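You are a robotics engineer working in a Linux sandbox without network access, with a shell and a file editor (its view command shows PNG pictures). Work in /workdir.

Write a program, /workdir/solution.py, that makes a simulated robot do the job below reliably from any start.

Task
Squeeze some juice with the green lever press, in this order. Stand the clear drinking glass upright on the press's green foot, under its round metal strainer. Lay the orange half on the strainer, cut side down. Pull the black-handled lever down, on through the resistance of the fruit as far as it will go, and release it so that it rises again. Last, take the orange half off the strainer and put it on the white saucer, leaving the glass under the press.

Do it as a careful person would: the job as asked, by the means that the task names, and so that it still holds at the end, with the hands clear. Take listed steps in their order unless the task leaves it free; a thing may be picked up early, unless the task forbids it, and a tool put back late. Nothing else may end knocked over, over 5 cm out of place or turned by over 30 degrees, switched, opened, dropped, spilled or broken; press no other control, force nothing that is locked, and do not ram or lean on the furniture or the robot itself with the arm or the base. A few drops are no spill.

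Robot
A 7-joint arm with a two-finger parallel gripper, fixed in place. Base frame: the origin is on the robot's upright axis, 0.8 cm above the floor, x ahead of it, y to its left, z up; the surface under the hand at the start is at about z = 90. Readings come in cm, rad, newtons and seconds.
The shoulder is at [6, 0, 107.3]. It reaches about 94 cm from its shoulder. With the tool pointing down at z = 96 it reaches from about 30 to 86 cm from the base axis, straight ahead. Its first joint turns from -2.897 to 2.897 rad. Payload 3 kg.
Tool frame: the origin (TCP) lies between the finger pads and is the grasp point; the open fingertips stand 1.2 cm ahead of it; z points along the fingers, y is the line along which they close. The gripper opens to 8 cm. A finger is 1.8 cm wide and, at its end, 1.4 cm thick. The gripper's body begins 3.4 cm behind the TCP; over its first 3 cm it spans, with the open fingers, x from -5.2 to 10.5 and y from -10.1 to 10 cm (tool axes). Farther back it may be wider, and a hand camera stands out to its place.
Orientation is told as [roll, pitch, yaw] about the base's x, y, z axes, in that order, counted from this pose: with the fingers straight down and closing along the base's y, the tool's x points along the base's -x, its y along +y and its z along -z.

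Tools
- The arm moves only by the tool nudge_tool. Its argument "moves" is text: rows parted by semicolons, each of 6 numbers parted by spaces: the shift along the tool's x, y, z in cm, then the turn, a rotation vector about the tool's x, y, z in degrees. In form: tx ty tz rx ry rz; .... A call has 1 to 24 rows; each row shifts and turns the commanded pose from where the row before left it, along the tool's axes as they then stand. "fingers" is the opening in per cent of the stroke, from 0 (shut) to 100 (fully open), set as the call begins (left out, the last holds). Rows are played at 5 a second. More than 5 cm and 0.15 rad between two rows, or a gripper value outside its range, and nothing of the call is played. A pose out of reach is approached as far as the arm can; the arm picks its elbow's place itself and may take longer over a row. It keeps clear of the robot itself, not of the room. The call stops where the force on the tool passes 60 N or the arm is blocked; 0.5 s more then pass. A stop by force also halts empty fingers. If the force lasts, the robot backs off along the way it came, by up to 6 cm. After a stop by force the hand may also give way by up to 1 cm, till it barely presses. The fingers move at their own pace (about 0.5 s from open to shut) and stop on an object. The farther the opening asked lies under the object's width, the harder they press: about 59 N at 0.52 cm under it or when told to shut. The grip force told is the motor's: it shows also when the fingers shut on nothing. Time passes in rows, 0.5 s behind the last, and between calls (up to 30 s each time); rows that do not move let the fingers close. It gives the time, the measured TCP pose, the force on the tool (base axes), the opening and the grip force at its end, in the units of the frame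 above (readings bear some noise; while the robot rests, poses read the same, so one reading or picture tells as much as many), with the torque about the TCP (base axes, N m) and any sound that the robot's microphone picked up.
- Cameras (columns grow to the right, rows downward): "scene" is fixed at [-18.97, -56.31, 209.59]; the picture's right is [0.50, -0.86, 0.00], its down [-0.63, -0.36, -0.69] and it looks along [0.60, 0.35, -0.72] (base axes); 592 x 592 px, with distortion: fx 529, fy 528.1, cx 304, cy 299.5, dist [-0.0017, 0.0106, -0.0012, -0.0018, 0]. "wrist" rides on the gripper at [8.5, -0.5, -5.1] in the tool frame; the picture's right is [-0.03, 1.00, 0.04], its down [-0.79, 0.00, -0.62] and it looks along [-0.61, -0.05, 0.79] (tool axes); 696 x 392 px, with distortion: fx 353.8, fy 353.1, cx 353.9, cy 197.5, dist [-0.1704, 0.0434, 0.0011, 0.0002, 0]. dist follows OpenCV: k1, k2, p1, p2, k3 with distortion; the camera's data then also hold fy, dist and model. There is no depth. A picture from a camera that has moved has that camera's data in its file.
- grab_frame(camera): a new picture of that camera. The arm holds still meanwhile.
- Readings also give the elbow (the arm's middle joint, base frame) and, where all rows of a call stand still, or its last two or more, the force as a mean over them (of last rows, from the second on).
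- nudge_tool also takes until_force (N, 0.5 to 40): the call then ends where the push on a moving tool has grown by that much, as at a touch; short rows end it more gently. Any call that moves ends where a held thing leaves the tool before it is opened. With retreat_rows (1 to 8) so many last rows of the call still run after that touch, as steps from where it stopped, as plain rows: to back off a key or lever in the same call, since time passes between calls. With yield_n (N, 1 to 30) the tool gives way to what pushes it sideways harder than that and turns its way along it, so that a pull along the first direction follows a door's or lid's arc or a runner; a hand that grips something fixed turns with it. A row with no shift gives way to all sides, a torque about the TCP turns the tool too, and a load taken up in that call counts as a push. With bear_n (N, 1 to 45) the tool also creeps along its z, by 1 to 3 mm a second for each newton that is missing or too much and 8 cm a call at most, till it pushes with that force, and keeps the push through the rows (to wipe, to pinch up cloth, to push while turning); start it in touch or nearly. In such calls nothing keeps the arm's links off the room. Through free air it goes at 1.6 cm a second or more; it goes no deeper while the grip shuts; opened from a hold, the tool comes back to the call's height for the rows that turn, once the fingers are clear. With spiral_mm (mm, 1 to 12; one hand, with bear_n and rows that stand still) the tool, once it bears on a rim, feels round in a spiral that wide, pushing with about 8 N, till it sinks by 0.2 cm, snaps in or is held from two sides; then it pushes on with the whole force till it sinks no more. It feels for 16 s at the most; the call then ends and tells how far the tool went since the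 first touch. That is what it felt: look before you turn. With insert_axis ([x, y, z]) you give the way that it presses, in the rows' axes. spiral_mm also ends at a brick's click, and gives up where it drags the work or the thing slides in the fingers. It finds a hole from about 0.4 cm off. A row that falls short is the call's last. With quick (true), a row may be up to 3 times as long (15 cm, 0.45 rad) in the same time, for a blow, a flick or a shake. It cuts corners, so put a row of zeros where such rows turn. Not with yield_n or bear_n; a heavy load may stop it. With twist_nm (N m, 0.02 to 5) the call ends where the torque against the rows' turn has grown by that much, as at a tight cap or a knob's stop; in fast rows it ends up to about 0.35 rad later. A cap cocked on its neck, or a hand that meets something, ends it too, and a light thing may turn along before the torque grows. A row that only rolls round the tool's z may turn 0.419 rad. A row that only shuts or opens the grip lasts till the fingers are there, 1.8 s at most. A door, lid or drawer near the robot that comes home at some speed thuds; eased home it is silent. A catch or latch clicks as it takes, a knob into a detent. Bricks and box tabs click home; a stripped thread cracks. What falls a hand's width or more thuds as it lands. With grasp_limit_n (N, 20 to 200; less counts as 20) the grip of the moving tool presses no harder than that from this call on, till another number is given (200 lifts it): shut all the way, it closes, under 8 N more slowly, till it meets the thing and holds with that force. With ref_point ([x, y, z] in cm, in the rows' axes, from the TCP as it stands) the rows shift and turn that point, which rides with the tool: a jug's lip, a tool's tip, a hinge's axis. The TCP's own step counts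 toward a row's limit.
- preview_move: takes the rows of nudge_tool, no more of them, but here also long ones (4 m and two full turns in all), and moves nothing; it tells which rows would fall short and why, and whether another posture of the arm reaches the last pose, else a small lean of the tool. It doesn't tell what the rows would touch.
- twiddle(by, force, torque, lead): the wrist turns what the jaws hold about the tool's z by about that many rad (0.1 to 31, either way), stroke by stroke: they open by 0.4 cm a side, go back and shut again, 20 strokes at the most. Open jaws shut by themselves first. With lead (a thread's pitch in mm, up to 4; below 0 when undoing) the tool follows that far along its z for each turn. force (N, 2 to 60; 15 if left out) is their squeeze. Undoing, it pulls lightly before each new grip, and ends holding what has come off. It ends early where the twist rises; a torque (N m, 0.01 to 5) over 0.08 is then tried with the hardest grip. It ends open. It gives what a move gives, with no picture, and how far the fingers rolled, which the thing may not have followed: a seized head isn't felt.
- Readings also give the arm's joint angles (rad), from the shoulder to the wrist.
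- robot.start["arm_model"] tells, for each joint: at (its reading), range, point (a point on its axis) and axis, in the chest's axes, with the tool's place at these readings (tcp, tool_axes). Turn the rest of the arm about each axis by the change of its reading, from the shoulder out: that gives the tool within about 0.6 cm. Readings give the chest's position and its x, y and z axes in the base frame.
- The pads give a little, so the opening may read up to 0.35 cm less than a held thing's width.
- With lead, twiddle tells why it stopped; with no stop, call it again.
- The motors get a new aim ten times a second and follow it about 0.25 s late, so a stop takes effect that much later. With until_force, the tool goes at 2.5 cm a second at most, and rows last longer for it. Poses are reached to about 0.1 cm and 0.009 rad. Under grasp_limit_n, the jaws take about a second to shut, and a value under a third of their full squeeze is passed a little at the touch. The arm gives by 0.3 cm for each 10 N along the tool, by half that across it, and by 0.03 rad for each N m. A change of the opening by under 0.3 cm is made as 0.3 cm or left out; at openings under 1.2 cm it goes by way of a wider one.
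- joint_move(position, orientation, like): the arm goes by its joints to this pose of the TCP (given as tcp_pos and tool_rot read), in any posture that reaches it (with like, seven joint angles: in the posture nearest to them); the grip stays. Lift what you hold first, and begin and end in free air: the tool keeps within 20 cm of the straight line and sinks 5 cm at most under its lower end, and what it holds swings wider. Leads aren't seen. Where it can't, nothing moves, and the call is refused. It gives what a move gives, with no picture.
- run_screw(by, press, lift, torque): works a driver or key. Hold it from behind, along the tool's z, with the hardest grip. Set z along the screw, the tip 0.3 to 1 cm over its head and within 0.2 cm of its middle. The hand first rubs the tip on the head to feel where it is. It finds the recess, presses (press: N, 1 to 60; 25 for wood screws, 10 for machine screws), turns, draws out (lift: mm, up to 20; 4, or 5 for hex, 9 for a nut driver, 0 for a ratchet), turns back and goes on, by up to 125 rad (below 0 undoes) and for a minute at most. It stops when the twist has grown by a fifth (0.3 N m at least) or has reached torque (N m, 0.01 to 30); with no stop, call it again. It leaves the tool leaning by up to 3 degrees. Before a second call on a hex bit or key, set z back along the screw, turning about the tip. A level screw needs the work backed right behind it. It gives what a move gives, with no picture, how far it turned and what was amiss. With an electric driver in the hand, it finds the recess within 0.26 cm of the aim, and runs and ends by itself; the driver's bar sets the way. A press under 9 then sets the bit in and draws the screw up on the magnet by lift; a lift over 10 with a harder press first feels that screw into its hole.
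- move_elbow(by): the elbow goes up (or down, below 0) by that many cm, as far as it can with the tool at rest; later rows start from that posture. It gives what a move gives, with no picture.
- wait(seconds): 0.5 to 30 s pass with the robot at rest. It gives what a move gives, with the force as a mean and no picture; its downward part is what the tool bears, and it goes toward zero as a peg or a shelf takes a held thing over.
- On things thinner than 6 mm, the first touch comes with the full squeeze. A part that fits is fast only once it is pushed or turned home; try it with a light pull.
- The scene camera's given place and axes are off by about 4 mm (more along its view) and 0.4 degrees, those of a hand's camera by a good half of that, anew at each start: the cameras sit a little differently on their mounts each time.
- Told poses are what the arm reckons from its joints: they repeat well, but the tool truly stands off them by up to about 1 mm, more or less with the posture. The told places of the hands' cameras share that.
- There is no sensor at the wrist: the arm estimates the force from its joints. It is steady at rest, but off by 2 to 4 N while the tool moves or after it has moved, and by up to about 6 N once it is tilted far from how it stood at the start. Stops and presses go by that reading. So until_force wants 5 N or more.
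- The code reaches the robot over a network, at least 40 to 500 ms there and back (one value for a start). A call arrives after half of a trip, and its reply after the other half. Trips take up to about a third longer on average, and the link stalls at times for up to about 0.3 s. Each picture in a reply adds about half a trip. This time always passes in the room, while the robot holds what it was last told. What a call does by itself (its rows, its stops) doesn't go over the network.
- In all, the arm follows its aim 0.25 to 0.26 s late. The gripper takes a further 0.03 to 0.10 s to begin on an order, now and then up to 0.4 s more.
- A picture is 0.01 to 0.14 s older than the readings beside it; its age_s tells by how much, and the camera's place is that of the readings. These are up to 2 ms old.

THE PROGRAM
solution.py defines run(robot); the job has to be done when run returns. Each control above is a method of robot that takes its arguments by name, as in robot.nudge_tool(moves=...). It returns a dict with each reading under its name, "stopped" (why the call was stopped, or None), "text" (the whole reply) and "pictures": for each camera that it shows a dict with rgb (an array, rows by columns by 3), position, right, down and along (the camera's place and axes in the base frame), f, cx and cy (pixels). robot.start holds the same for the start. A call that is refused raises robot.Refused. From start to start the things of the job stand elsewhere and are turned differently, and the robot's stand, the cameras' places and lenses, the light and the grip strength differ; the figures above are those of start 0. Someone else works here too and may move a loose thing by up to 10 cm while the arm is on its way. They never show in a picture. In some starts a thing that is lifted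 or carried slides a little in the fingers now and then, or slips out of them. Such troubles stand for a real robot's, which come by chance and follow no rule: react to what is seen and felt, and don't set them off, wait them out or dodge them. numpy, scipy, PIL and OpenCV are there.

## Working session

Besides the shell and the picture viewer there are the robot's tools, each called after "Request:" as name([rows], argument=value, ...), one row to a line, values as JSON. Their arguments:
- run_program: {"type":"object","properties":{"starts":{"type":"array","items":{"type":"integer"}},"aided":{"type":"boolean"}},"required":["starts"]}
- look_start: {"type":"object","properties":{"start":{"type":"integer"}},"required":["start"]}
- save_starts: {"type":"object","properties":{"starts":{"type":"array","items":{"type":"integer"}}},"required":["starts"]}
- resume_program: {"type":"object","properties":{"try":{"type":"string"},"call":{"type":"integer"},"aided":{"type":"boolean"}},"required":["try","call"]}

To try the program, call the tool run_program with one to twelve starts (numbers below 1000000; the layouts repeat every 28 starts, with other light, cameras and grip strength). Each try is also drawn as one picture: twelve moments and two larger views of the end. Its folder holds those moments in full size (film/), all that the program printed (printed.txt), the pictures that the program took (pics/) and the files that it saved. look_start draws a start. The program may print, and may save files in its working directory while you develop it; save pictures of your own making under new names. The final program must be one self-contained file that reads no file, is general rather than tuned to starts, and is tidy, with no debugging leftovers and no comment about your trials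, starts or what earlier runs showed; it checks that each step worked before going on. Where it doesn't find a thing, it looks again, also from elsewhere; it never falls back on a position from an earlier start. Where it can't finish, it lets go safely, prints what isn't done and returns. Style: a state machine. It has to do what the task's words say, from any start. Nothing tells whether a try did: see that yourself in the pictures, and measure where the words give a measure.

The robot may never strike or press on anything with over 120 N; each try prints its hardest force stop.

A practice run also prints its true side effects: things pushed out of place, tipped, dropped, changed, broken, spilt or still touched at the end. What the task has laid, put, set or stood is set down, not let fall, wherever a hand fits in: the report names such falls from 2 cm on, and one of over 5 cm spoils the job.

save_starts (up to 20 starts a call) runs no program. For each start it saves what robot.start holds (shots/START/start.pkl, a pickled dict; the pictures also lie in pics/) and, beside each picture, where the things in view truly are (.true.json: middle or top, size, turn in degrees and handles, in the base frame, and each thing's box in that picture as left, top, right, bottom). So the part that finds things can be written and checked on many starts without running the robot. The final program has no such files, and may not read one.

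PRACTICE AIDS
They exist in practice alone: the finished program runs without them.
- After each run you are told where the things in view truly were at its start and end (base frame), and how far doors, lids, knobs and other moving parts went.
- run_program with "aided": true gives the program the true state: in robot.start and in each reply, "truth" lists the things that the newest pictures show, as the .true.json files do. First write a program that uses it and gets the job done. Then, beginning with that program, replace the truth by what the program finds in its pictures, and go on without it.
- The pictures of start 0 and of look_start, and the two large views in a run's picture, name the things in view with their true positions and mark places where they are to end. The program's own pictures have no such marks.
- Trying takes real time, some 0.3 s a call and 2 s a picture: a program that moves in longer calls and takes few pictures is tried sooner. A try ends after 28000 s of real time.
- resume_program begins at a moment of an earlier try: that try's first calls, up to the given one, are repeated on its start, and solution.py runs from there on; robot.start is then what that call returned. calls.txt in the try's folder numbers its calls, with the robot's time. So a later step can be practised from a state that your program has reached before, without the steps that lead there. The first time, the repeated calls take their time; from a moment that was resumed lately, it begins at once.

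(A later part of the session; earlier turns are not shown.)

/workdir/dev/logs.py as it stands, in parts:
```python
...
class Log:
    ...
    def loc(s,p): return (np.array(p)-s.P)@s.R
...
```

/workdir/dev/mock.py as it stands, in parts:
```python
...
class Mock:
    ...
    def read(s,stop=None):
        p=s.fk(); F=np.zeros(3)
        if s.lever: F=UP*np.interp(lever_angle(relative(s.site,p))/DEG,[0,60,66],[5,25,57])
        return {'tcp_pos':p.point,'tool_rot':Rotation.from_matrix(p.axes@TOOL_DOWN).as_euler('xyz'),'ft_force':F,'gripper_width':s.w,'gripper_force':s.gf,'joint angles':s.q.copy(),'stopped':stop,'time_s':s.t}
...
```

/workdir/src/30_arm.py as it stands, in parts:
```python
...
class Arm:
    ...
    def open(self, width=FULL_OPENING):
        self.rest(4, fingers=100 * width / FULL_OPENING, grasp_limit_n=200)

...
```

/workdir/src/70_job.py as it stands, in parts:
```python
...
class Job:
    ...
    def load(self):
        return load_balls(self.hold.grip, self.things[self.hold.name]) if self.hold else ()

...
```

View /workdir/v/a.png

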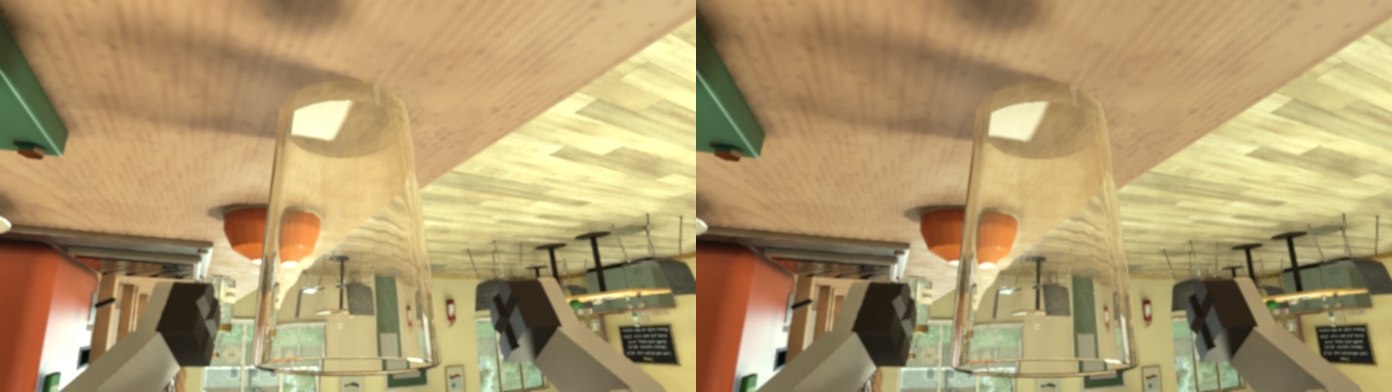

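Request:
run_program(starts=[103,105,106,107,108,109,110,111,112,113,114,115])

```text
start 103: the program ran to its end; ended at 313 s after 148 calls; force stops 0; side effects: none; picture: runs/030_start103/film.png
truly, at the start (base frame, cm): juice glass middle [48.8, 7.9, 94.1], turned 98.0 degrees; foot of the orange press top [63.2, -9.9, 90.6], turned 141.0 degrees; orange half middle [59.1, 20.6, 90.6]; press strainer top [63.2, -9.9, 110.7], turned 141.0 degrees; orange press lever middle [66.0, -12.2, 130.7], turned to -0.0 degrees (shut 0.0, open 68.0); saucer middle [81.2, 5.0, 90.1], turned 10.0 degrees; nut mill run key middle [82.8, 21.2, 104.2], slid to -0.0 (shut 0.0, open 0.4); carbonator clamp lever middle [42.4, -42.0, 124.3], turned to 0.0 degrees (shut 0.0, open 60.0)
truly, at the end (base frame, cm): juice glass middle [62.6, -10.2, 95.5], turned 49.0 degrees; orange half middle [81.1, 5.1, 91.0]; press strainer top [63.2, -9.9, 110.7], turned 141.0 degrees; orange press lever middle [66.0, -12.2, 130.7], turned to -0.0 degrees (shut 0.0, open 68.0); saucer middle [81.3, 5.1, 90.1], turned 10.0 degrees; nut mill run key middle [82.8, 21.2, 104.2], slid to -0.0 (shut 0.0, open 0.4); carbonator clamp lever middle [42.4, -42.0, 124.3], turned to 0.0 degrees (shut 0.0, open 60.0); gas key middle [48.7, -38.7, 100.2], slid to -0.0 (shut 0.0, open 0.4)
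truly, parts that move: orange press lever turns from 0 (shut) to 68 (open) degrees: -0 at the start, -0 to 65.9 on the way, -0 at the end; nut mill run key slides from 0 (shut) to 4 (open) mm: -0 at the start, -0 to -0 on the way, -0 at the end; carbonator clamp lever turns from 0 (shut) to 60 (open) degrees: 0 at the start, 0 to 0 on the way, 0 at the end; nut hopper lid turns from 0 (shut) to 100 (open) degrees: -0 at the start, -0 to -0 on the way, -0 at the end; nut butter mill power switch turns from -25 (shut) to 25 (open) degrees: -25 at the start, -25 to -25 on the way, -25 at the end; gas key slides from 0 (shut) to 4 (open) mm: -0 at the start, -0 to -0 on the way, -0 at the end
Done: the juice is in the glass under the press, and the orange half is on the saucer.

start 105: the program ran to its end; ended at 265 s after 151 calls; force stops 0; side effects: none; picture: runs/030_start105/film.png
truly, at the start (base frame, cm): juice glass middle [19.3, -44.1, 94.8], turned 0.0 degrees; foot of the orange press top [47.1, -37.4, 91.5], turned 132.0 degrees; orange half middle [48.5, -8.9, 91.5]; press strainer top [47.1, -37.4, 111.6], turned 132.0 degrees; orange press lever middle [49.5, -40.1, 131.7], turned to -0.0 degrees (shut 0.0, open 68.0); saucer middle [73.3, -30.5, 91.1], turned -29.0 degrees; nut mill run key middle [71.2, -9.6, 105.1], slid to -0.0 (shut 0.0, open 0.4); nut hopper lid middle [85.1, -13.8, 144.7], turned to -0.0 degrees (shut 0.0, open 100.0); nut butter mill power switch middle [81.6, 1.1, 96.0], turned to -25.0 degrees (shut -25.0, open 25.0)
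truly, at the end (base frame, cm): juice glass middle [46.5, -37.8, 96.2], turned -1.0 degrees; orange half middle [73.3, -30.2, 91.9]; press strainer top [47.1, -37.4, 111.6], turned 132.0 degrees; orange press lever middle [49.5, -40.1, 131.7], turned to -0.0 degrees (shut 0.0, open 68.0); saucer middle [73.5, -30.3, 91.1], turned -29.0 degrees; carbonator clamp lever middle [21.7, -65.9, 125.2], turned to 0.0 degrees (shut 0.0, open 60.0); gas key middle [28.4, -63.6, 101.1], slid to -0.0 (shut 0.0, open 0.4)
truly, parts that move: orange press lever turns from 0 (shut) to 68 (open) degrees: -0 at the start, -0 to 64.6 on the way, -0 at the end; nut mill run key slides from 0 (shut) to 4 (open) mm: -0 at the start, -0 to -0 on the way, -0 at the end; nut hopper lid turns from 0 (shut) to 100 (open) degrees: -0 at the start, -0 to -0 on the way, -0 at the end; nut butter mill power switch turns from -25 (shut) to 25 (open) degrees: -25 at the start, -25 to -25 on the way, -25 at the end; carbonator clamp lever turns from 0 (shut) to 60 (open) degrees: 0 at the start, 0 to 0 on the way, 0 at the end; gas key slides from 0 (shut) to 4 (open) mm: -0 at the start, -0 to -0 on the way, -0 at the end; gas cylinder valve turns from 0 (shut) to 90 (open) degrees: 0 at the start, 0 to 0 on the way, 0 at the end; top label drawer slides from 0 (shut) to 400 (open) mm: 0 at the start, 0 to 0 on the way, 0 at the end
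Done: the juice is in the glass under the press, and the orange half is on the saucer.

start 106: the program ran to its end; ended at 331 s after 195 calls; force stops 0; side effects: none; picture: runs/030_start106/film.png
truly, at the start (base frame, cm): juice glass middle [34.0, 24.8, 94.3], turned -94.0 degrees; foot of the orange press top [44.5, 48.7, 91.0], turned -140.0 degrees; orange half middle [15.6, 50.5, 91.0]; press strainer top [44.5, 48.7, 111.1], turned -140.0 degrees; orange press lever middle [47.3, 51.1, 131.2], turned to -0.0 degrees (shut 0.0, open 68.0); saucer middle [27.3, 65.9, 90.6], turned -145.0 degrees; carbonator clamp lever middle [72.0, 22.2, 124.7], turned to 0.0 degrees (shut 0.0, open 60.0); table water bottle middle [66.9, -9.8, 99.6], turned -69.0 degrees; gas cylinder valve middle [83.2, 19.9, 121.2], turned to 0.0 degrees (shut 0.0, open 90.0); farm milk bottle middle [76.3, -14.7, 98.1], turned -50.0 degrees
truly, at the end (base frame, cm): juice glass middle [44.4, 48.1, 95.7], turned -103.0 degrees; orange half middle [27.1, 65.7, 91.4]; press strainer top [44.5, 48.7, 111.1], turned -140.0 degrees; orange press lever middle [47.3, 51.1, 131.2], turned to -0.0 degrees (shut 0.0, open 68.0); saucer middle [27.5, 66.1, 90.6], turned -145.0 degrees; nut mill run key middle [17.8, 73.9, 104.6], slid to -0.0 (shut 0.0, open 0.4); carbonator clamp lever middle [72.0, 22.2, 124.7], turned to 0.0 degrees (shut 0.0, open 60.0); gas key middle [70.0, 29.0, 100.6], slid to -0.0 (shut 0.0, open 0.4)
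truly, parts that move: orange press lever turns from 0 (shut) to 68 (open) degrees: -0 at the start, -0 to 66.8 on the way, -0 at the end; carbonator clamp lever turns from 0 (shut) to 60 (open) degrees: 0 at the start, 0 to 0 on the way, 0 at the end; gas cylinder valve turns from 0 (shut) to 90 (open) degrees: 0 at the start, 0 to 0 on the way, 0 at the end; gas key slides from 0 (shut) to 4 (open) mm: -0 at the start, -0 to -0 on the way, -0 at the end; nut mill run key slides from 0 (shut) to 4 (open) mm: -0 at the start, -0 to -0 on the way, -0 at the end; nut hopper lid turns from 0 (shut) to 100 (open) degrees: -0 at the start, -0 to -0 on the way, -0 at the end; top label drawer slides from 0 (shut) to 400 (open) mm: 0 at the start, 0 to 0 on the way, 0 at the end; nut butter mill power switch turns from -25 (shut) to 25 (open) degrees: -25 at the start, -25 to -25 on the way, -25 at the end
STAGE_GLASS: stopped in row 8: the held thing left the tool; the commanded pose is now the measured one
Done: the juice is in the glass under the press, and the orange half is on the saucer.

start 107: the program ran to its end; ended at 291 s after 156 calls; force stops 0; side effects: none; picture: runs/030_start107/film.png
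truly, at the start (base frame, cm): juice glass middle [57.4, 0.6, 95.5], turned 25.0 degrees; foot of the orange press top [58.8, 18.5, 91.9], turned -175.0 degrees; orange half middle [35.6, 35.3, 91.9]; press strainer top [58.8, 18.5, 112.0], turned -175.0 degrees; orange press lever middle [62.4, 18.8, 132.1], turned to -0.0 degrees (shut 0.0, open 68.0); saucer middle [71.7, 41.3, 91.5], turned -69.0 degrees; carbonator clamp lever middle [66.3, -19.0, 125.6], turned to 0.0 degrees (shut 0.0, open 60.0); gas cylinder valve middle [74.2, -27.3, 122.2], turned to 0.0 degrees (shut 0.0, open 90.0); gas key middle [68.5, -12.2, 101.5], slid to -0.0 (shut 0.0, open 0.4)
truly, at the end (base frame, cm): juice glass middle [58.6, 17.8, 96.9], turned 75.0 degrees; orange half middle [71.5, 41.1, 92.3]; press strainer top [58.8, 18.5, 112.0], turned -175.0 degrees; orange press lever middle [62.4, 18.8, 132.1], turned to -0.0 degrees (shut 0.0, open 68.0); saucer middle [71.8, 41.4, 91.5], turned -69.0 degrees; carbonator clamp lever middle [66.3, -19.0, 125.6], turned to 0.0 degrees (shut 0.0, open 60.0); nut mill run key middle [51.1, 54.4, 105.5], slid to -0.0 (shut 0.0, open 0.4); gas key middle [68.5, -12.2, 101.5], slid to -0.0 (shut 0.0, open 0.4)
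truly, parts that move: orange press lever turns from 0 (shut) to 68 (open) degrees: -0 at the start, -0 to 66.3 on the way, -0 at the end; carbonator clamp lever turns from 0 (shut) to 60 (open) degrees: 0 at the start, 0 to 0 on the way, 0 at the end; gas cylinder valve turns from 0 (shut) to 90 (open) degrees: 0 at the start, 0 to 0 on the way, 0 at the end; gas key slides from 0 (shut) to 4 (open) mm: -0 at the start, -0 to -0 on the way, -0 at the end; nut mill run key slides from 0 (shut) to 4 (open) mm: -0 at the start, -0 to -0 on the way, -0 at the end; nut hopper lid turns from 0 (shut) to 100 (open) degrees: -0 at the start, -0 to -0 on the way, -0 at the end; nut butter mill power switch turns from -25 (shut) to 25 (open) degrees: -25 at the start, -25 to -25 on the way, -25 at the end; top label drawer slides from 0 (shut) to 400 (open) mm: 0 at the start, 0 to 0 on the way, 0 at the end
Done: the juice is in the glass under the press, and the orange half is on the saucer.

start 108: the program ran to its end; ended at 230 s after 146 calls; force stops 0; side effects: none; picture: runs/030_start108/film.png
truly, at the start (base frame, cm): juice glass middle [63.9, -21.1, 94.8], turned 120.0 degrees; foot of the orange press top [62.4, -7.9, 91.4], turned 179.0 degrees; orange half middle [42.2, 13.1, 91.5]; press strainer top [62.4, -7.9, 111.6], turned 179.0 degrees; orange press lever middle [66.0, -7.9, 131.6], turned to -0.0 degrees (shut 0.0, open 68.0); saucer middle [62.7, 10.4, 91.0], turned 159.0 degrees; nut mill run key middle [58.7, 28.7, 105.0], slid to -0.0 (shut 0.0, open 0.4)
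truly, at the end (base frame, cm): juice glass middle [62.1, -8.6, 96.2], turned 150.0 degrees; orange half middle [62.8, 10.4, 91.9]; press strainer top [62.4, -7.9, 111.6], turned 179.0 degrees; orange press lever middle [66.0, -7.9, 131.6], turned to -0.0 degrees (shut 0.0, open 68.0); saucer middle [62.7, 10.4, 91.0], turned 159.0 degrees; nut mill run key middle [58.7, 28.7, 105.0], slid to -0.0 (shut 0.0, open 0.4); carbonator clamp lever middle [65.7, -45.9, 125.2], turned to 0.0 degrees (shut 0.0, open 60.0); gas key middle [68.6, -39.5, 101.0], slid to -0.0 (shut 0.0, open 0.4)
truly, parts that move: orange press lever turns from 0 (shut) to 68 (open) degrees: -0 at the start, -0 to 66.4 on the way, -0 at the end; nut mill run key slides from 0 (shut) to 4 (open) mm: -0 at the start, -0 to -0 on the way, -0 at the end; nut hopper lid turns from 0 (shut) to 100 (open) degrees: -0 at the start, -0 to -0 on the way, -0 at the end; nut butter mill power switch turns from -25 (shut) to 25 (open) degrees: -25 at the start, -25 to -25 on the way, -25 at the end; carbonator clamp lever turns from 0 (shut) to 60 (open) degrees: 0 at the start, 0 to 0 on the way, 0 at the end; gas key slides from 0 (shut) to 4 (open) mm: -0 at the start, -0 to -0 on the way, -0 at the end; top label drawer slides from 0 (shut) to 400 (open) mm: 0 at the start, 0 to 0 on the way, 0 at the end
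Done: the juice is in the glass under the press, and the orange half is on the saucer.

start 109: the program ran to its end; ended at 283 s after 157 calls; force stops 0; side effects: none; picture: runs/030_start109/film.png
truly, at the start (base frame, cm): juice glass middle [-0.7, -55.7, 95.8], turned 55.0 degrees; foot of the orange press top [13.7, -66.4, 92.0], turned 136.0 degrees; orange half middle [12.6, -36.6, 92.0]; press strainer top [13.7, -66.4, 112.1], turned 136.0 degrees; orange press lever middle [16.3, -68.9, 132.1], turned to -0.0 degrees (shut 0.0, open 68.0); saucer middle [33.8, -61.9, 91.5], turned 162.0 degrees; runny honey tap middle [57.2, -5.4, 126.2], turned to -0.0 degrees (shut 0.0, open 55.0); nut butter jar lid middle [33.9, -10.9, 99.2], turned -172.0 degrees; nut hopper lid middle [50.3, -40.7, 145.1], turned to -0.0 degrees (shut 0.0, open 100.0); nut mill run key middle [36.2, -37.3, 105.6], slid to -0.0 (shut 0.0, open 0.4); runny honey air vent middle [71.1, -19.0, 152.4], turned to 0.0 degrees (shut 0.0, open 90.0); nut butter mill power switch middle [46.0, -25.9, 96.4], turned to -25.0 degrees (shut -25.0, open 25.0); nut butter jar middle [33.9, -10.9, 95.1], turned -172.0 degrees
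truly, at the end (base frame, cm): juice glass middle [13.0, -66.4, 97.2], turned 53.0 degrees; orange half middle [33.8, -61.8, 92.4]; press strainer top [13.7, -66.4, 112.1], turned 136.0 degrees; orange press lever middle [16.3, -68.9, 132.1], turned to -0.0 degrees (shut 0.0, open 68.0); saucer middle [34.0, -62.0, 91.5], turned 162.0 degrees; nut mill run key middle [36.2, -37.3, 105.6], slid to -0.0 (shut 0.0, open 0.4); carbonator clamp lever middle [-10.1, -96.3, 125.7], turned to 0.0 degrees (shut 0.0, open 60.0); gas key middle [-3.5, -93.6, 101.6], slid to -0.0 (shut 0.0, open 0.4)
truly, parts that move: orange press lever turns from 0 (shut) to 68 (open) degrees: -0 at the start, -0 to 64.7 on the way, -0 at the end; runny honey tap turns from 0 (shut) to 55 (open) degrees: -0 at the start, -0 to -0 on the way, -0 at the end; nut hopper lid turns from 0 (shut) to 100 (open) degrees: -0 at the start, -0 to -0 on the way, -0 at the end; nut mill run key slides from 0 (shut) to 4 (open) mm: -0 at the start, -0 to -0 on the way, -0 at the end; runny honey air vent turns from 0 (shut) to 90 (open) degrees: 0 at the start, 0 to 0 on the way, 0 at the end; nut butter mill power switch turns from -25 (shut) to 25 (open) degrees: -25 at the start, -25 to -25 on the way, -25 at the end; top label drawer slides from 0 (shut) to 400 (open) mm: 0 at the start, 0 to 0 on the way, 0 at the end; gas key slides from 0 (shut) to 4 (open) mm: -0 at the start, -0 to -0 on the way, -0 at the end
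Done: the juice is in the glass under the press, and the orange half is on the saucer.

start 110: the program ran to its end; ended at 246 s after 147 calls; force stops 0; side effects: none; picture: runs/030_start110/film.png
truly, at the start (base frame, cm): juice glass middle [45.1, 21.4, 96.0], turned -99.0 degrees; foot of the orange press top [61.6, 15.9, 92.4], turned 179.0 degrees; orange half middle [41.4, 35.1, 92.4]; press strainer top [61.6, 15.9, 112.5], turned 179.0 degrees; orange press lever middle [65.2, 15.8, 132.5], turned to -0.0 degrees (shut 0.0, open 68.0); saucer middle [75.2, 36.5, 91.9], turned 77.0 degrees; carbonator clamp lever middle [65.0, -22.2, 126.1], turned to 0.0 degrees (shut 0.0, open 60.0); gas cylinder valve middle [72.0, -31.3, 122.6], turned to 0.0 degrees (shut 0.0, open 90.0); gas key middle [68.0, -15.7, 102.0], slid to -0.0 (shut 0.0, open 0.4)
truly, at the end (base frame, cm): juice glass middle [61.0, 15.4, 97.4], turned -106.0 degrees; orange half middle [75.0, 36.5, 92.8]; press strainer top [61.6, 15.9, 112.5], turned 179.0 degrees; orange press lever middle [65.2, 15.8, 132.5], turned to -0.0 degrees (shut 0.0, open 68.0); saucer middle [75.4, 36.6, 91.9], turned 76.0 degrees; nut mill run key middle [57.8, 52.4, 106.0], slid to -0.0 (shut 0.0, open 0.4); carbonator clamp lever middle [65.0, -22.2, 126.1], turned to 0.0 degrees (shut 0.0, open 60.0); gas key middle [68.0, -15.7, 102.0], slid to -0.0 (shut 0.0, open 0.4)
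truly, parts that move: orange press lever turns from 0 (shut) to 68 (open) degrees: -0 at the start, -0 to 64.6 on the way, -0 at the end; carbonator clamp lever turns from 0 (shut) to 60 (open) degrees: 0 at the start, 0 to 0 on the way, 0 at the end; gas cylinder valve turns from 0 (shut) to 90 (open) degrees: 0 at the start, 0 to 0 on the way, 0 at the end; gas key slides from 0 (shut) to 4 (open) mm: -0 at the start, -0 to -0 on the way, -0 at the end; nut mill run key slides from 0 (shut) to 4 (open) mm: -0 at the start, -0 to -0 on the way, -0 at the end; nut hopper lid turns from 0 (shut) to 100 (open) degrees: -0 at the start, -0 to -0 on the way, -0 at the end; nut butter mill power switch turns from -25 (shut) to 25 (open) degrees: -25 at the start, -25 to -25 on the way, -25 at the end; top label drawer slides from 0 (shut) to 400 (open) mm: 0 at the start, 0 to 0 on the way, 0 at the end
Done: the juice is in the glass under the press, and the orange half is on the saucer.

start 111: the program ran to its end; ended at 505 s after 279 calls; force stops 0; side effects: none; picture: runs/030_start111/film.png
truly, at the start (base frame, cm): juice glass middle [35.1, 13.9, 94.0], turned 105.0 degrees; foot of the orange press top [54.0, 39.6, 90.7], turned 177.0 degrees; orange half middle [34.6, 59.9, 90.7]; press strainer top [54.0, 39.6, 110.8], turned 177.0 degrees; orange press lever middle [57.6, 39.4, 130.8], turned to -0.0 degrees (shut 0.0, open 68.0); saucer middle [49.6, 58.4, 90.2], turned -13.0 degrees; carbonator clamp lever middle [55.8, 1.5, 124.4], turned to 0.0 degrees (shut 0.0, open 60.0); gas cylinder valve middle [62.4, -7.9, 120.9], turned to 0.0 degrees (shut 0.0, open 90.0); gas key middle [59.0, 7.8, 100.3], slid to -0.0 (shut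 0.0, open 0.4)
truly, at the end (base frame, cm): juice glass middle [53.8, 39.0, 95.4], turned 10.0 degrees; orange half middle [49.4, 58.5, 91.1]; press strainer top [54.0, 39.6, 110.8], turned 177.0 degrees; orange press lever middle [57.6, 39.4, 130.8], turned to -0.0 degrees (shut 0.0, open 68.0); saucer middle [49.6, 58.4, 90.2], turned -13.0 degrees; carbonator clamp lever middle [55.8, 1.5, 124.4], turned to 0.0 degrees (shut 0.0, open 60.0); gas key middle [59.0, 7.8, 100.3], slid to -0.0 (shut 0.0, open 0.4); nut mill run key middle [51.7, 76.3, 104.3], slid to -0.0 (shut 0.0, open 0.4)
truly, parts that move: orange press lever turns from 0 (shut) to 68 (open) degrees: -0 at the start, -0 to 66.7 on the way, -0 at the end; carbonator clamp lever turns from 0 (shut) to 60 (open) degrees: 0 at the start, 0 to 0 on the way, 0 at the end; gas cylinder valve turns from 0 (shut) to 90 (open) degrees: 0 at the start, 0 to 0 on the way, 0 at the end; gas key slides from 0 (shut) to 4 (open) mm: -0 at the start, -0 to -0 on the way, -0 at the end; nut mill run key slides from 0 (shut) to 4 (open) mm: -0 at the start, -0 to -0 on the way, -0 at the end; nut hopper lid turns from 0 (shut) to 100 (open) degrees: -0 at the start, -0 to -0 on the way, -0 at the end; nut butter mill power switch turns from -25 (shut) to 25 (open) degrees: -25 at the start, -25 to -25 on the way, -25 at the end; top label drawer slides from 0 (shut) to 400 (open) mm: 0 at the start, 0 to 0 on the way, 0 at the end
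STAGE_GLASS: stopped in row 11: the held thing left the tool; the commanded pose is now the measured one
STAGE_GLASS: the glass has slid in the fingers
LOAD_ORANGE: stopped in row 3: the held thing left the tool; the commanded pose is now the measured one
Done: the juice is in the glass under the press, and the orange half is on the saucer.

start 112: the program ran to its end; ended at 301 s after 154 calls; force stops 0; side effects: none; picture: runs/030_start112/film.png
truly, at the start (base frame, cm): juice glass middle [37.1, -52.0, 94.4], turned -179.0 degrees; foot of the orange press top [55.8, -15.1, 90.6], turned 174.0 degrees; orange half middle [36.4, 7.7, 90.6]; press strainer top [55.8, -15.1, 110.7], turned 174.0 degrees; orange press lever middle [59.4, -15.4, 130.8], turned to -0.0 degrees (shut 0.0, open 68.0); saucer middle [64.3, 8.3, 90.2], turned -91.0 degrees; nut hopper lid middle [68.4, 27.9, 143.8], turned to -0.0 degrees (shut 0.0, open 100.0); nut mill run key middle [55.2, 21.7, 104.2], slid to -0.0 (shut 0.0, open 0.4); nut butter mill power switch middle [55.8, 36.7, 95.1], turned to -25.0 degrees (shut -25.0, open 25.0)
truly, at the end (base frame, cm): juice glass middle [55.5, -15.5, 95.8], turned -129.0 degrees; orange half middle [64.1, 8.2, 91.0]; press strainer top [55.8, -15.1, 110.7], turned 174.0 degrees; orange press lever middle [59.4, -15.4, 130.8], turned to -0.0 degrees (shut 0.0, open 68.0); saucer middle [64.3, 8.3, 90.2], turned -91.0 degrees; carbonator clamp lever middle [55.9, -53.3, 124.4], turned to 0.0 degrees (shut 0.0, open 60.0); nut mill run key middle [55.2, 21.7, 104.2], slid to -0.0 (shut 0.0, open 0.4); gas key middle [59.3, -47.1, 100.2], slid to -0.0 (shut 0.0, open 0.4)
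truly, parts that move: orange press lever turns from 0 (shut) to 68 (open) degrees: -0 at the start, -0 to 66.1 on the way, -0 at the end; nut hopper lid turns from 0 (shut) to 100 (open) degrees: -0 at the start, -0 to -0 on the way, -0 at the end; nut mill run key slides from 0 (shut) to 4 (open) mm: -0 at the start, -0 to -0 on the way, -0 at the end; nut butter mill power switch turns from -25 (shut) to 25 (open) degrees: -25 at the start, -25 to -25 on the way, -25 at the end; carbonator clamp lever turns from 0 (shut) to 60 (open) degrees: 0 at the start, 0 to 0 on the way, 0 at the end; gas key slides from 0 (shut) to 4 (open) mm: -0 at the start, -0 to -0 on the way, -0 at the end; gas cylinder valve turns from 0 (shut) to 90 (open) degrees: 0 at the start, 0 to 0 on the way, 0 at the end; top label drawer slides from 0 (shut) to 400 (open) mm: 0 at the start, 0 to 0 on the way, 0 at the end
Done: the juice is in the glass under the press, and the orange half is on the saucer.

start 113: the program ran to its end; ended at 266 s after 159 calls; force stops 0; side effects: none; picture: runs/030_start113/film.png
truly, at the start (base frame, cm): juice glass middle [41.1, -6.6, 94.4], turned 96.0 degrees; foot of the orange press top [59.3, 19.8, 90.6], turned 178.0 degrees; orange half middle [38.1, 40.9, 90.6]; press strainer top [59.3, 19.8, 110.7], turned 178.0 degrees; orange press lever middle [63.0, 19.7, 130.8], turned to -0.0 degrees (shut 0.0, open 68.0); saucer middle [61.9, 36.3, 90.2], turned -178.0 degrees; carbonator clamp lever middle [62.2, -18.3, 124.4], turned to 0.0 degrees (shut 0.0, open 60.0); gas cylinder valve middle [69.1, -27.5, 120.9], turned to 0.0 degrees (shut 0.0, open 90.0); gas key middle [65.2, -11.9, 100.2], slid to -0.0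 (shut 0.0, open 0.4)
truly, at the end (base frame, cm): juice glass middle [58.9, 19.5, 95.8], turned 85.0 degrees; foot of the orange press top [59.3, 19.8, 90.6], turned 178.0 degrees; orange half middle [61.7, 36.5, 91.0]; press strainer top [59.3, 19.8, 110.7], turned 178.0 degrees; orange press lever middle [63.0, 19.7, 130.8], turned to -0.0 degrees (shut 0.0, open 68.0); saucer middle [62.1, 36.5, 90.2], turned -178.0 degrees; nut mill run key middle [56.1, 56.4, 104.2], slid to -0.0 (shut 0.0, open 0.4); carbonator clamp lever middle [62.2, -18.3, 124.4], turned to 0.0 degrees (shut 0.0, open 60.0); gas key middle [65.2, -11.9, 100.2], slid to -0.0 (shut 0.0, open 0.4)
truly, parts that move: orange press lever turns from 0 (shut) to 68 (open) degrees: -0 at the start, -0 to 66.8 on the way, -0 at the end; carbonator clamp lever turns from 0 (shut) to 60 (open) degrees: 0 at the start, 0 to 0 on the way, 0 at the end; gas cylinder valve turns from 0 (shut) to 90 (open) degrees: 0 at the start, 0 to 0 on the way, 0 at the end; gas key slides from 0 (shut) to 4 (open) mm: -0 at the start, -0 to -0 on the way, -0 at the end; nut mill run key slides from 0 (shut) to 4 (open) mm: -0 at the start, -0 to -0 on the way, -0 at the end; nut hopper lid turns from 0 (shut) to 100 (open) degrees: -0 at the start, -0 to -0 on the way, -0 at the end; nut butter mill power switch turns from -25 (shut) to 25 (open) degrees: -25 at the start, -25 to -25 on the way, -25 at the end; top label drawer slides from 0 (shut) to 400 (open) mm: 0 at the start, 0 to 0 on the way, 0 at the end
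Done: the juice is in the glass under the press, and the orange half is on the saucer.

start 114: the program ran to its end; ended at 269 s after 157 calls; force stops 0; side effects: none; picture: runs/030_start114/film.png
truly, at the start (base frame, cm): juice glass middle [55.0, 28.2, 95.6], turned -79.0 degrees; foot of the orange press top [41.6, 40.6, 91.8], turned -128.0 degrees; orange half middle [14.0, 36.6, 91.8]; press strainer top [41.6, 40.6, 111.9], turned -128.0 degrees; orange press lever middle [43.9, 43.5, 131.9], turned to -0.0 degrees (shut 0.0, open 68.0); saucer middle [38.4, 62.8, 91.4], turned 152.0 degrees; carbonator clamp lever middle [73.9, 20.2, 125.5], turned to 0.0 degrees (shut 0.0, open 60.0); table water bottle middle [71.6, -12.2, 100.4], turned -40.0 degrees; gas cylinder valve middle [85.4, 20.2, 122.0], turned to 0.0 degrees (shut 0.0, open 90.0); farm milk bottle middle [85.6, -15.0, 98.9], turned -38.0 degrees
truly, at the end (base frame, cm): juice glass middle [41.7, 40.0, 97.0], turned -49.0 degrees; foot of the orange press top [41.6, 40.6, 91.8], turned -128.0 degrees; orange half middle [38.4, 62.9, 92.2]; press strainer top [41.6, 40.6, 111.9], turned -128.0 degrees; orange press lever middle [43.9, 43.5, 131.9], turned to -0.0 degrees (shut 0.0, open 68.0); saucer middle [38.4, 62.9, 91.4], turned 152.0 degrees; carbonator clamp lever middle [73.9, 20.2, 125.5], turned to 0.0 degrees (shut 0.0, open 60.0); nut mill run key middle [10.3, 59.8, 105.4], slid to -0.0 (shut 0.0, open 0.4); gas key middle [70.5, 26.4, 101.4], slid to -0.0 (shut 0.0, open 0.4)
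truly, parts that move: orange press lever turns from 0 (shut) to 68 (open) degrees: -0 at the start, -0 to 66.8 on the way, -0 at the end; carbonator clamp lever turns from 0 (shut) to 60 (open) degrees: 0 at the start, 0 to 0 on the way, 0 at the end; gas cylinder valve turns from 0 (shut) to 90 (open) degrees: 0 at the start, 0 to 0 on the way, 0 at the end; gas key slides from 0 (shut) to 4 (open) mm: -0 at the start, -0 to -0 on the way, -0 at the end; nut mill run key slides from 0 (shut) to 4 (open) mm: -0 at the start, -0 to -0 on the way, -0 at the end; nut hopper lid turns from 0 (shut) to 100 (open) degrees: -0 at the start, -0 to -0 on the way, -0 at the end; nut butter mill power switch turns from -25 (shut) to 25 (open) degrees: -25 at the start, -25 to -25 on the way, -25 at the end; top label drawer slides from 0 (shut) to 400 (open) mm: 0 at the start, 0 to 0 on the way, 0 at the end
Done: the juice is in the glass under the press, and the orange half is on the saucer.

start 115: the program ran to its end; ended at 484 s after 289 calls; force stops 1, the hardest at 60 N; side effects: orange half on the floor; orange half was dropped, not set down; picture: runs/030_start115/film.png
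truly, at the start (base frame, cm): juice glass middle [45.6, 11.4, 94.4], turned 6.0 degrees; foot of the orange press top [37.4, 50.5, 90.6], turned -139.0 degrees; orange half middle [8.7, 52.0, 90.6]; press strainer top [37.4, 50.5, 110.7], turned -139.0 degrees; orange press lever middle [40.1, 52.8, 130.8], turned to -0.0 degrees (shut 0.0, open 68.0); saucer middle [27.0, 65.5, 90.2], turned -140.0 degrees; carbonator clamp lever middle [65.1, 24.3, 124.3], turned to 0.0 degrees (shut 0.0, open 60.0); gas cylinder valve middle [76.4, 22.1, 120.8], turned to 0.0 degrees (shut 0.0, open 90.0); table water bottle middle [66.7, -1.6, 99.2], turned -35.0 degrees; farm milk bottle middle [70.0, -12.5, 97.7], turned -49.0 degrees
truly, at the end (base frame, cm): juice glass middle [37.8, 49.7, 95.8], turned -34.0 degrees; foot of the orange press top [37.4, 50.5, 90.6], turned -139.0 degrees; press strainer top [37.4, 50.5, 110.7], turned -139.0 degrees; orange press lever middle [40.1, 52.8, 130.8], turned to -0.0 degrees (shut 0.0, open 68.0); saucer middle [27.0, 65.5, 90.2], turned -140.0 degrees; nut hopper lid middle [14.8, 89.2, 143.8], turned to -0.0 degrees (shut 0.0, open 100.0); nut mill run key middle [10.3, 75.3, 104.2], slid to -0.0 (shut 0.0, open 0.4)
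truly, parts that move: orange press lever turns from 0 (shut) to 68 (open) degrees: -0 at the start, -0 to 65.8 on the way, -0 at the end; carbonator clamp lever turns from 0 (shut) to 60 (open) degrees: 0 at the start, 0 to 0 on the way, 0 at the end; gas cylinder valve turns from 0 (shut) to 90 (open) degrees: 0 at the start, 0 to 0 on the way, 0 at the end; gas key slides from 0 (shut) to 4 (open) mm: -0 at the start, -0 to -0 on the way, -0 at the end; nut mill run key slides from 0 (shut) to 4 (open) mm: -0 at the start, -0 to -0 on the way, -0 at the end; nut hopper lid turns from 0 (shut) to 100 (open) degrees: -0 at the start, -0 to -0 on the way, -0 at the end; nut butter mill power switch turns from -25 (shut) to 25 (open) degrees: -25 at the start, -25 to -25 on the way, -25 at the end
SERVE_ORANGE: stopped in row 10: the held thing left the tool; the commanded pose is now the measured one
SURVEY: not found: orange
SURVEY: not found: orange
SURVEY: not found: orange
Not done: putting the orange half on the saucer.
```

```bash
cd /workdir && python3 dev/digest.py runs/030_* | cut -c1-420; sed -n '/PULL_LEVER/,/SURVEY tcp/p' runs/030_start115/out.txt | cut -c1-170; python3 - <<'E'
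import pickle,numpy as np
L=pickle.load(open('runs/030_start115/log.pkl','rb'))
for i,(n,t,r) in enumerate(L):
    if t in('pull_lever','serve_orange','load_orange') and 'time_s' in r: print(i,t[:5],r['time_s'],r['tcp_pos'],r['gripper_width'],r['gripper_force'],r['ft_force'],r.get('heard') or '')
E
```

```text
030_start103 pull F [ 4.  1. 56.] angle 65.5
030_start105 pull F [ 3. -8. 56.] angle 64.6
030_start106 STAGE_GLASS   STOP nudge_tool 53.4 stopped in row 8: the held thing left the tool; the commanded pose is n | STAGE_GLASS STAGE_GLASS: stopped in row 8: the held thing left the tool; the commanded pose is now the measured one | pull F [-2. -6. 56.] angle 67.1
030_start107 TAKE_GLASS[27] glass sh 0.9 e 0 moved [-3.22, -17.76, 0.0]->[6.12, -14.89, 0.0] | pull F [-1. -3. 57.] angle 66.2
030_start108 pull F [ 0.  2. 57.] angle 66.4
030_start109 pull F [ 4.  2. 56.] angle 64.5
030_start110 pull F [  4. -10.  55.] angle 64.5
030_start111 STAGE_GLASS   STOP nudge_tool 72.0 stopped in row 11: the held thing left the tool; the commanded pose is  | STAGE_GLASS STAGE_GLASS: stopped in row 11: the held thing left the tool; the commanded pose is now the measured one | STAGE_GLASS STAGE_GLASS: the glass has slid in the fingers | LOAD_ORANGE   STOP nudge_tool 283.2 stopped in row 3: the held thing left the tool; the commanded pose is  | LOAD_ORAN
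030_start112 SURVEY[23] glass sh 0 e 0 | pull F [-1. -2. 57.] angle 66.6
030_start113 TAKE_GLASS[31] glass sh 0.97 e 0 moved [-17.42, -27.33, 0.0]->[-15.18, -21.67, 0.0] | TAKE_GLASS[37] glass sh 0.82 e 0 moved [-15.18, -21.67, 0.0]->[-14.4, -19.27, 0.0] | pull F [-1.  0. 56.] angle 67.2
030_start114 TAKE_GLASS[29] glass sh 0.93 e 0 moved [-1.41, -18.2, 0.0]->[7.29, -15.11, 0.0] | pull F [-0.  1. 56.] angle 67.1
030_start115 PULL_LEVER   STOP nudge_tool 175.0 stopped in row 3: the force on the tool passed its limit at 60 N (the  | pull F [-3.  0. 54.] angle 66.0 | SERVE_ORANGE   STOP nudge_tool 230.3 stopped in row 10: the held thing left the tool; the commanded pose is | SERVE_ORANGE SOUND 230.3 thud | SERVE_ORANGE SERVE_ORANGE: stopped in row 10: the held thing left the tool; the commanded pose is now the measured one | RE
[95] 150s PULL_LEVER tcp [-2.66  1.99 59.61] h -85 w 1.3 F [ 1.  2. -4.] angle 0.0
   SOUND 171.0 thud
   STOP nudge_tool 175.0 stopped in row 3: the force on the tool passed its limit at 60 N (the readi [-1.0, 5.1, 30.7]
[113] 192s RELEASE_LEVER tcp [-24.16  -0.31  26.7 ] h 0 w 1.3 F [-3.  0. 54.] angle 66.0
   [117] sees_lever_up True
[118] 207s INSPECT tcp [-2.15 -6.5  58.66] h -84 w 7.97 F [-0.  2. -4.]
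   [123] track glass [0.97] [-0.15 -0.85  1.4 ]
   [123] track orange [0.93] [-0.23  0.11 21.5 ]
   [123] sees_juice True
[124] 214s TAKE_ORANGE tcp [-12.99   0.01  33.06] h -0 w 7.97 F [-1.  1. -1.]
   [127] track orange [0.94] [-0.19  0.12 21.5 ]
   [129] track orange [0.91] [-0.17  0.11 21.5 ]
   [131] grasp orange tilt 23 6.11 22.0 None
[132] 226s SERVE_ORANGE tcp [-0.21  0.08 23.62] h -0 w 6.11 F [-2. -0.  0.]
   STOP nudge_tool 230.3 stopped in row 10: the held thing left the tool; the commanded pose is now  [-1.2, -0.1, -1.5]
   SOUND 230.3 thud
SERVE_ORANGE: stopped in row 10: the held thing left the tool; the commanded pose is now the measured one
[134] 230s RECOVER tcp [-17.44   2.55  25.6 ] h 5 w 3.97 F [-1.  1. -2.]
   SOUND 232.6 thud, thud
[137] 237s SURVEY tcp [-24.46   1.96  38.64] h 5 w 8.0 F [-0.  1. -1.]
69 load_ 107.4 [8.81, 52.12, 94.22] 6.11 21.8 [-1.0, -1.3, -3.4] 
70 load_ 111.3 [25.36, 50.32, 117.77] 6.11 22.0 [-2.3, -0.9, -1.2] 
71 load_ 114.2 [36.86, 50.5, 115.59] 6.11 22.1 [-2.5, 0.2, -2.1] 
72 load_ 115.4 [36.84, 50.5, 115.59] 6.11 21.6 [-2.4, 0.3, -2.1] 
73 load_ 119.0 [37.18, 50.56, 112.72] 6.11 22.1 [-2.0, -0.8, -0.5] 
74 load_ 119.9 [37.34, 50.51, 113.08] 6.11 21.7 [0.5, 0.4, -1.0] 
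75 load_ 121.5 [37.35, 50.5, 113.03] 7.5 0.0 [0.6, -0.1, -0.2] 
76 load_ 122.4 [37.37, 50.49, 113.67] 7.5 0.1 [-0.2, -0.8, -0.2] 
77 load_ 124.1 [37.36, 50.5, 113.67] 8.0 0.1 [-0.2, -0.7, -0.2] 
78 load_ 126.3 [36.84, 50.52, 117.62] 8.0 0.0 [-1.7, -0.2, -0.6] 
79 load_ 128.2 [30.38, 50.41, 126.57] 8.0 0.1 [-1.5, -0.5, -3.3] 
95 pull_ 155.7 [22.38, 38.33, 134.45] 1.36 1.7 [11.1, 7.6, 9.5] 
96 pull_ 159.6 [19.44, 34.72, 120.98] 1.3 0.1 [10.7, 0.5, 17.3] 
97 pull_ 160.8 [19.44, 34.71, 120.97] 1.3 0.0 [8.9, -2.3, 17.9] 
98 pull_ 162.9 [19.34, 34.61, 119.77] 1.3 0.2 [0.8, 3.6, 17.3] 
99 pull_ 165.0 [19.27, 34.53, 118.63] 1.3 0.1 [2.8, 3.6, 18.5] 
100 pull_ 167.0 [19.28, 34.55, 117.83] 1.3 0.1 [2.3, 1.0, 26.5] 
101 pull_ 169.1 [19.26, 34.58, 117.07] 1.3 0.0 [1.0, 0.0, 36.4] 
102 pull_ 171.0 [19.28, 34.63, 116.44] 1.3 0.0 [2.5, -2.3, 45.4] thud
103 pull_ 172.4 [19.3, 34.64, 116.1] 1.3 0.1 [3.6, -1.1, 51.5] 
104 pull_ 173.7 [19.32, 34.67, 115.96] 1.3 0.0 [2.7, -1.7, 54.2] 
105 pull_ 175.0 [19.37, 34.78, 117.28] 1.3 0.1 [-1.0, 5.1, 30.7] 
106 pull_ 177.3 [19.21, 34.5, 116.55] 1.3 0.0 [2.9, -5.7, 41.8] 
107 pull_ 178.9 [19.23, 34.51, 116.18] 1.3 0.0 [-0.9, 0.0, 48.1] 
108 pull_ 180.4 [19.26, 34.55, 116.05] 1.3 0.1 [-2.0, -0.6, 50.7] 
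109 pull_ 181.7 [19.25, 34.55, 115.89] 1.3 0.0 [-2.5, -2.0, 53.6] 
110 pull_ 186.3 [19.25, 34.55, 115.89] 1.3 0.1 [-2.6, -1.9, 53.5] 
111 pull_ 187.6 [19.25, 34.55, 115.89] 1.3 0.2 [-2.6, -2.0, 53.5] 
112 pull_ 192.2 [19.25, 34.55, 115.89] 1.3 0.1 [-2.6, -2.0, 53.6] 
132 serve 227.6 [37.14, 50.47, 114.7] 6.11 21.6 [-0.7, 0.9, -3.2] 
133 serve 230.3 [22.48, 41.1, 114.79] 3.97 0.0 [-1.2, -0.1, -1.5] thud
```

```bash
cd /workdir && cat dev/logs.py && cat > dev/drops.py <<'E'
import sys; sys.path.insert(0,'/workdir/dev')
from logs import *
for d in sys.argv[1:]:
    g=Log(d.split('/')[-1]); L=g.L
    for i,(n,t,r) in enumerate(L):
        if t=='recover' and L[i-1][1] in('load_orange','serve_orange'):
            j=max(k for k in range(i) if 'tcp_pos' in L[k][2]); o=None
            for k in range(i+3,len(L)):
                if L[k][1] not in('recover','survey'): break
                for x in L[k][2].get('truth') or []:
                    if x['name']=='orange half': o=x
            print(d[-11:],L[i-1][1][:5],i,g.loc(L[j][2]['tcp_pos']),'->',(g.loc(o['centre']),o.get('tilt')) if o else None,open(d+'/out.txt').read().splitlines()[-1][:8]); break
E
python3 dev/drops.py runs/016* runs/017* runs/018* runs/019* runs/020*
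```

```text
import pickle, numpy as np, cv2, sys, os
sys.path.insert(0,'/workdir/dev')
from meas import *
from scipy.spatial.transform import Rotation
np.set_printoptions(suppress=True,precision=2,linewidth=200)
def Rz(a): return np.array([[np.cos(a),-np.sin(a),0],[np.sin(a),np.cos(a),0],[0,0,1]])
class Log:
    def __init__(s,run):
        s.L=pickle.load(open(f'/workdir/runs/{run}/log.pkl','rb'))
        T={a['name']:a for a in s.L[0][2]['truth']}
        p=T['press strainer']; s.P=np.array(p['top'])-[0,0,21.5]; s.a=np.radians(p['yaw']+180); s.R=Rz(s.a)
        s.T=[]; cur={}
        for n,t,r in s.L:
            cur=dict(cur); cur.update({a['name']:a for a in r.get('truth') or []}); s.T.append(cur)
    def loc(s,p): return (np.array(p)-s.P)@s.R
    def pics(s):
        for i,(n,t,r) in enumerate(s.L):
            for cam,c in (r.get('pictures') or {}).items():
                c={k:(np.array(v) if isinstance(v,list) else v) for k,v in c.items()}
                yield i,t,cam,local(c,s.P,s.a)
016_start10 load_ 66 [-10.95   9.23  25.56] -> (array([-71. ,  99.5, -88.6]), None) Not done
016_start28 load_ 71 [-8.28 -2.9  28.39] -> (array([-156.92, -134.34,  -87.8 ]), None) Not done
016_start29 serve 146 [-6.74 16.43 16.68] -> (array([-11.17,  16.02,   1.4 ]), None) Done: th
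016_start30 serve 166 [ 8.6  18.78 13.86] -> (array([ 7.88, 22.4 ,  2.4 ]), None) Not done
016_start31 serve 586 [-1.22 18.38  7.94] -> (array([-0.13, 18.14,  2.3 ]), None) Done: th
016_start32 serve 234 [-8.79  0.02 28.05] -> (array([-19.98,   3.99,   2.2 ]), None) Not done
017_start31 serve 428 [-0.45  0.18 26.46] -> (array([-1.58, -2.73, 22.9 ]), None) Not done
017_start39 serve 370 [-0.32  0.13 26.32] -> (array([-0.8 ,  0.11, 22.9 ]), None) Done: th
017_start40 serve 171 [-0.71  0.42 26.31] -> (array([ 0.9,  0.1, 22.9]), None) Not done
017_start43 serve 219 [-0.57  0.35 25.92] -> (array([-2.3, -2.1, 22.9]), None) Done: th
018_start35 serve 130 [-0.26  0.08 26.53] -> (array([-0.17,  0.27, 22.9 ]), None) Done: th
018_start36 serve 168 [-6.84 -0.25 27.74] -> (array([-24.93, 135.76, -87.8 ]), None) Not done
019_start34 serve 130 [-4.    0.23 25.54] -> (array([-3.94,  0.16, 22.9 ]), None) Done: th
019_start38 serve 143 [-5.66 -0.17 25.63] -> (array([-77.2,  85.9, -87.8]), None) Not done
019_start41 serve 139 [-5.66  0.35 25.22] -> (array([-59.69, 113.24, -87.8 ]), None) Not done
```

```bash
cd /workdir && cp -r src src_v2 && python3 - <<'E'
import sys; sys.path.insert(0,'dev')
from logs import *
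rows=[]
for run,i0 in (('016_start30',166),('016_start32',234)):
    g=Log(run); row=[]
    for first in (True,False):
      k=0
      for i,(n,t,r) in enumerate(g.L):
        c=(r.get('pictures') or {}).get('wrist'); o=[x for x in r.get('truth') or [] if x['name']=='orange half']
        if c and o and i>2 and (i<i0)==first and k<(1 if first else 5):
            d=np.array(o[0]['centre'])-c['position']; x,y,z=d@c['right'],d@c['down'],d@c['along']; x/=z;y/=z; s=x*x+y*y; gn=1+s*(c['dist'][0]+s*c['dist'][1])
            u,v=c['f']*x*gn+c['cx'],c['f']*y*gn+c['cy']; w=int(c['f']*14/np.linalg.norm(d))
            row.append(cv2.resize(cv2.getRectSubPix(np.ascontiguousarray(c['rgb'][...,::-1]),(w,w),(u,v)),(200,200),interpolation=cv2.INTER_CUBIC)); k+=1
    rows.append(np.hstack(row))
    print([x for x in g.T[-1].values() if x['name']=='orange half'])
cv2.imwrite('v/a.png',np.vstack(rows))
E
sed -n '/^\[234\]/,$p' runs/016_start32/out.txt | grep -E "orange|ORANGE" | cut -c1-150 | head -14
```

```text
[{'name': 'orange half', 'centre': [28.8, 60.6, 92.8], 'corners': [[32.1, 58.7, 92.1], [31.1, 63.7, 92.4], [26.6, 63.3, 91.6], [26.6, 58.1, 91.8]], 'top_z': 95.1}]
[{'name': 'orange half', 'centre': [21.8, 34.8, 92.5], 'corners': [[22.0, 31.2, 93.9], [25.4, 35.0, 93.8], [21.6, 38.5, 93.9], [18.2, 35.3, 93.8]], 'top_z': 93.9}]
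   [256] find orange [0, 0, 0.7, 0] [-19.53   5.16   0.  ] err [ 0.4   1.22 -0.83]
[257] 390s TAKE_ORANGE tcp [-13.02 -16.05  28.95] h 45 w 7.95 F [-0.  0. -0.]
   [265] find orange [0] MISSED true [-19.93   3.95   0.83]
TAKE_ORANGE: the orange is not to be seen where it was
   [289] find orange [0, 0, 0.7, 0.66] [-19.59   5.17   0.  ] err [ 0.35  1.23 -0.83]
   [315] find orange [0, 0, 0.74, 0.69] [-19.58   5.17   0.  ] err [ 0.35  1.22 -0.83]
   [339] find orange [0, 0, 0, 0] MISSED true [-19.93   3.95   0.83]
   [344] find orange [0, 0, 0, 0, 0] MISSED true [-19.93   3.95   0.83]
   [349] find orange [0, 0, 0, 0, 0, 0] MISSED true [-19.93   3.95   0.83]
   [355] find orange [0, 0, 0, 0, 0, 0.68, 0] [-19.46   5.7    0.  ] err [ 0.48  1.75 -0.83]
   [377] find orange [0, 0, 0, 0] MISSED true [-19.93   3.95   0.83]
   [382] find orange [0, 0, 0.76, 0.68, 0.65] [-19.59   5.21   0.  ] err [ 0.34  1.27 -0.83]
[383] 572s TAKE_ORANGE tcp [-13.98 -17.97  33.05] h -0 w 7.95 F [1. 1. 0.]
   [390] find orange [0] MISSED true [-19.93   3.95   0.83]
```

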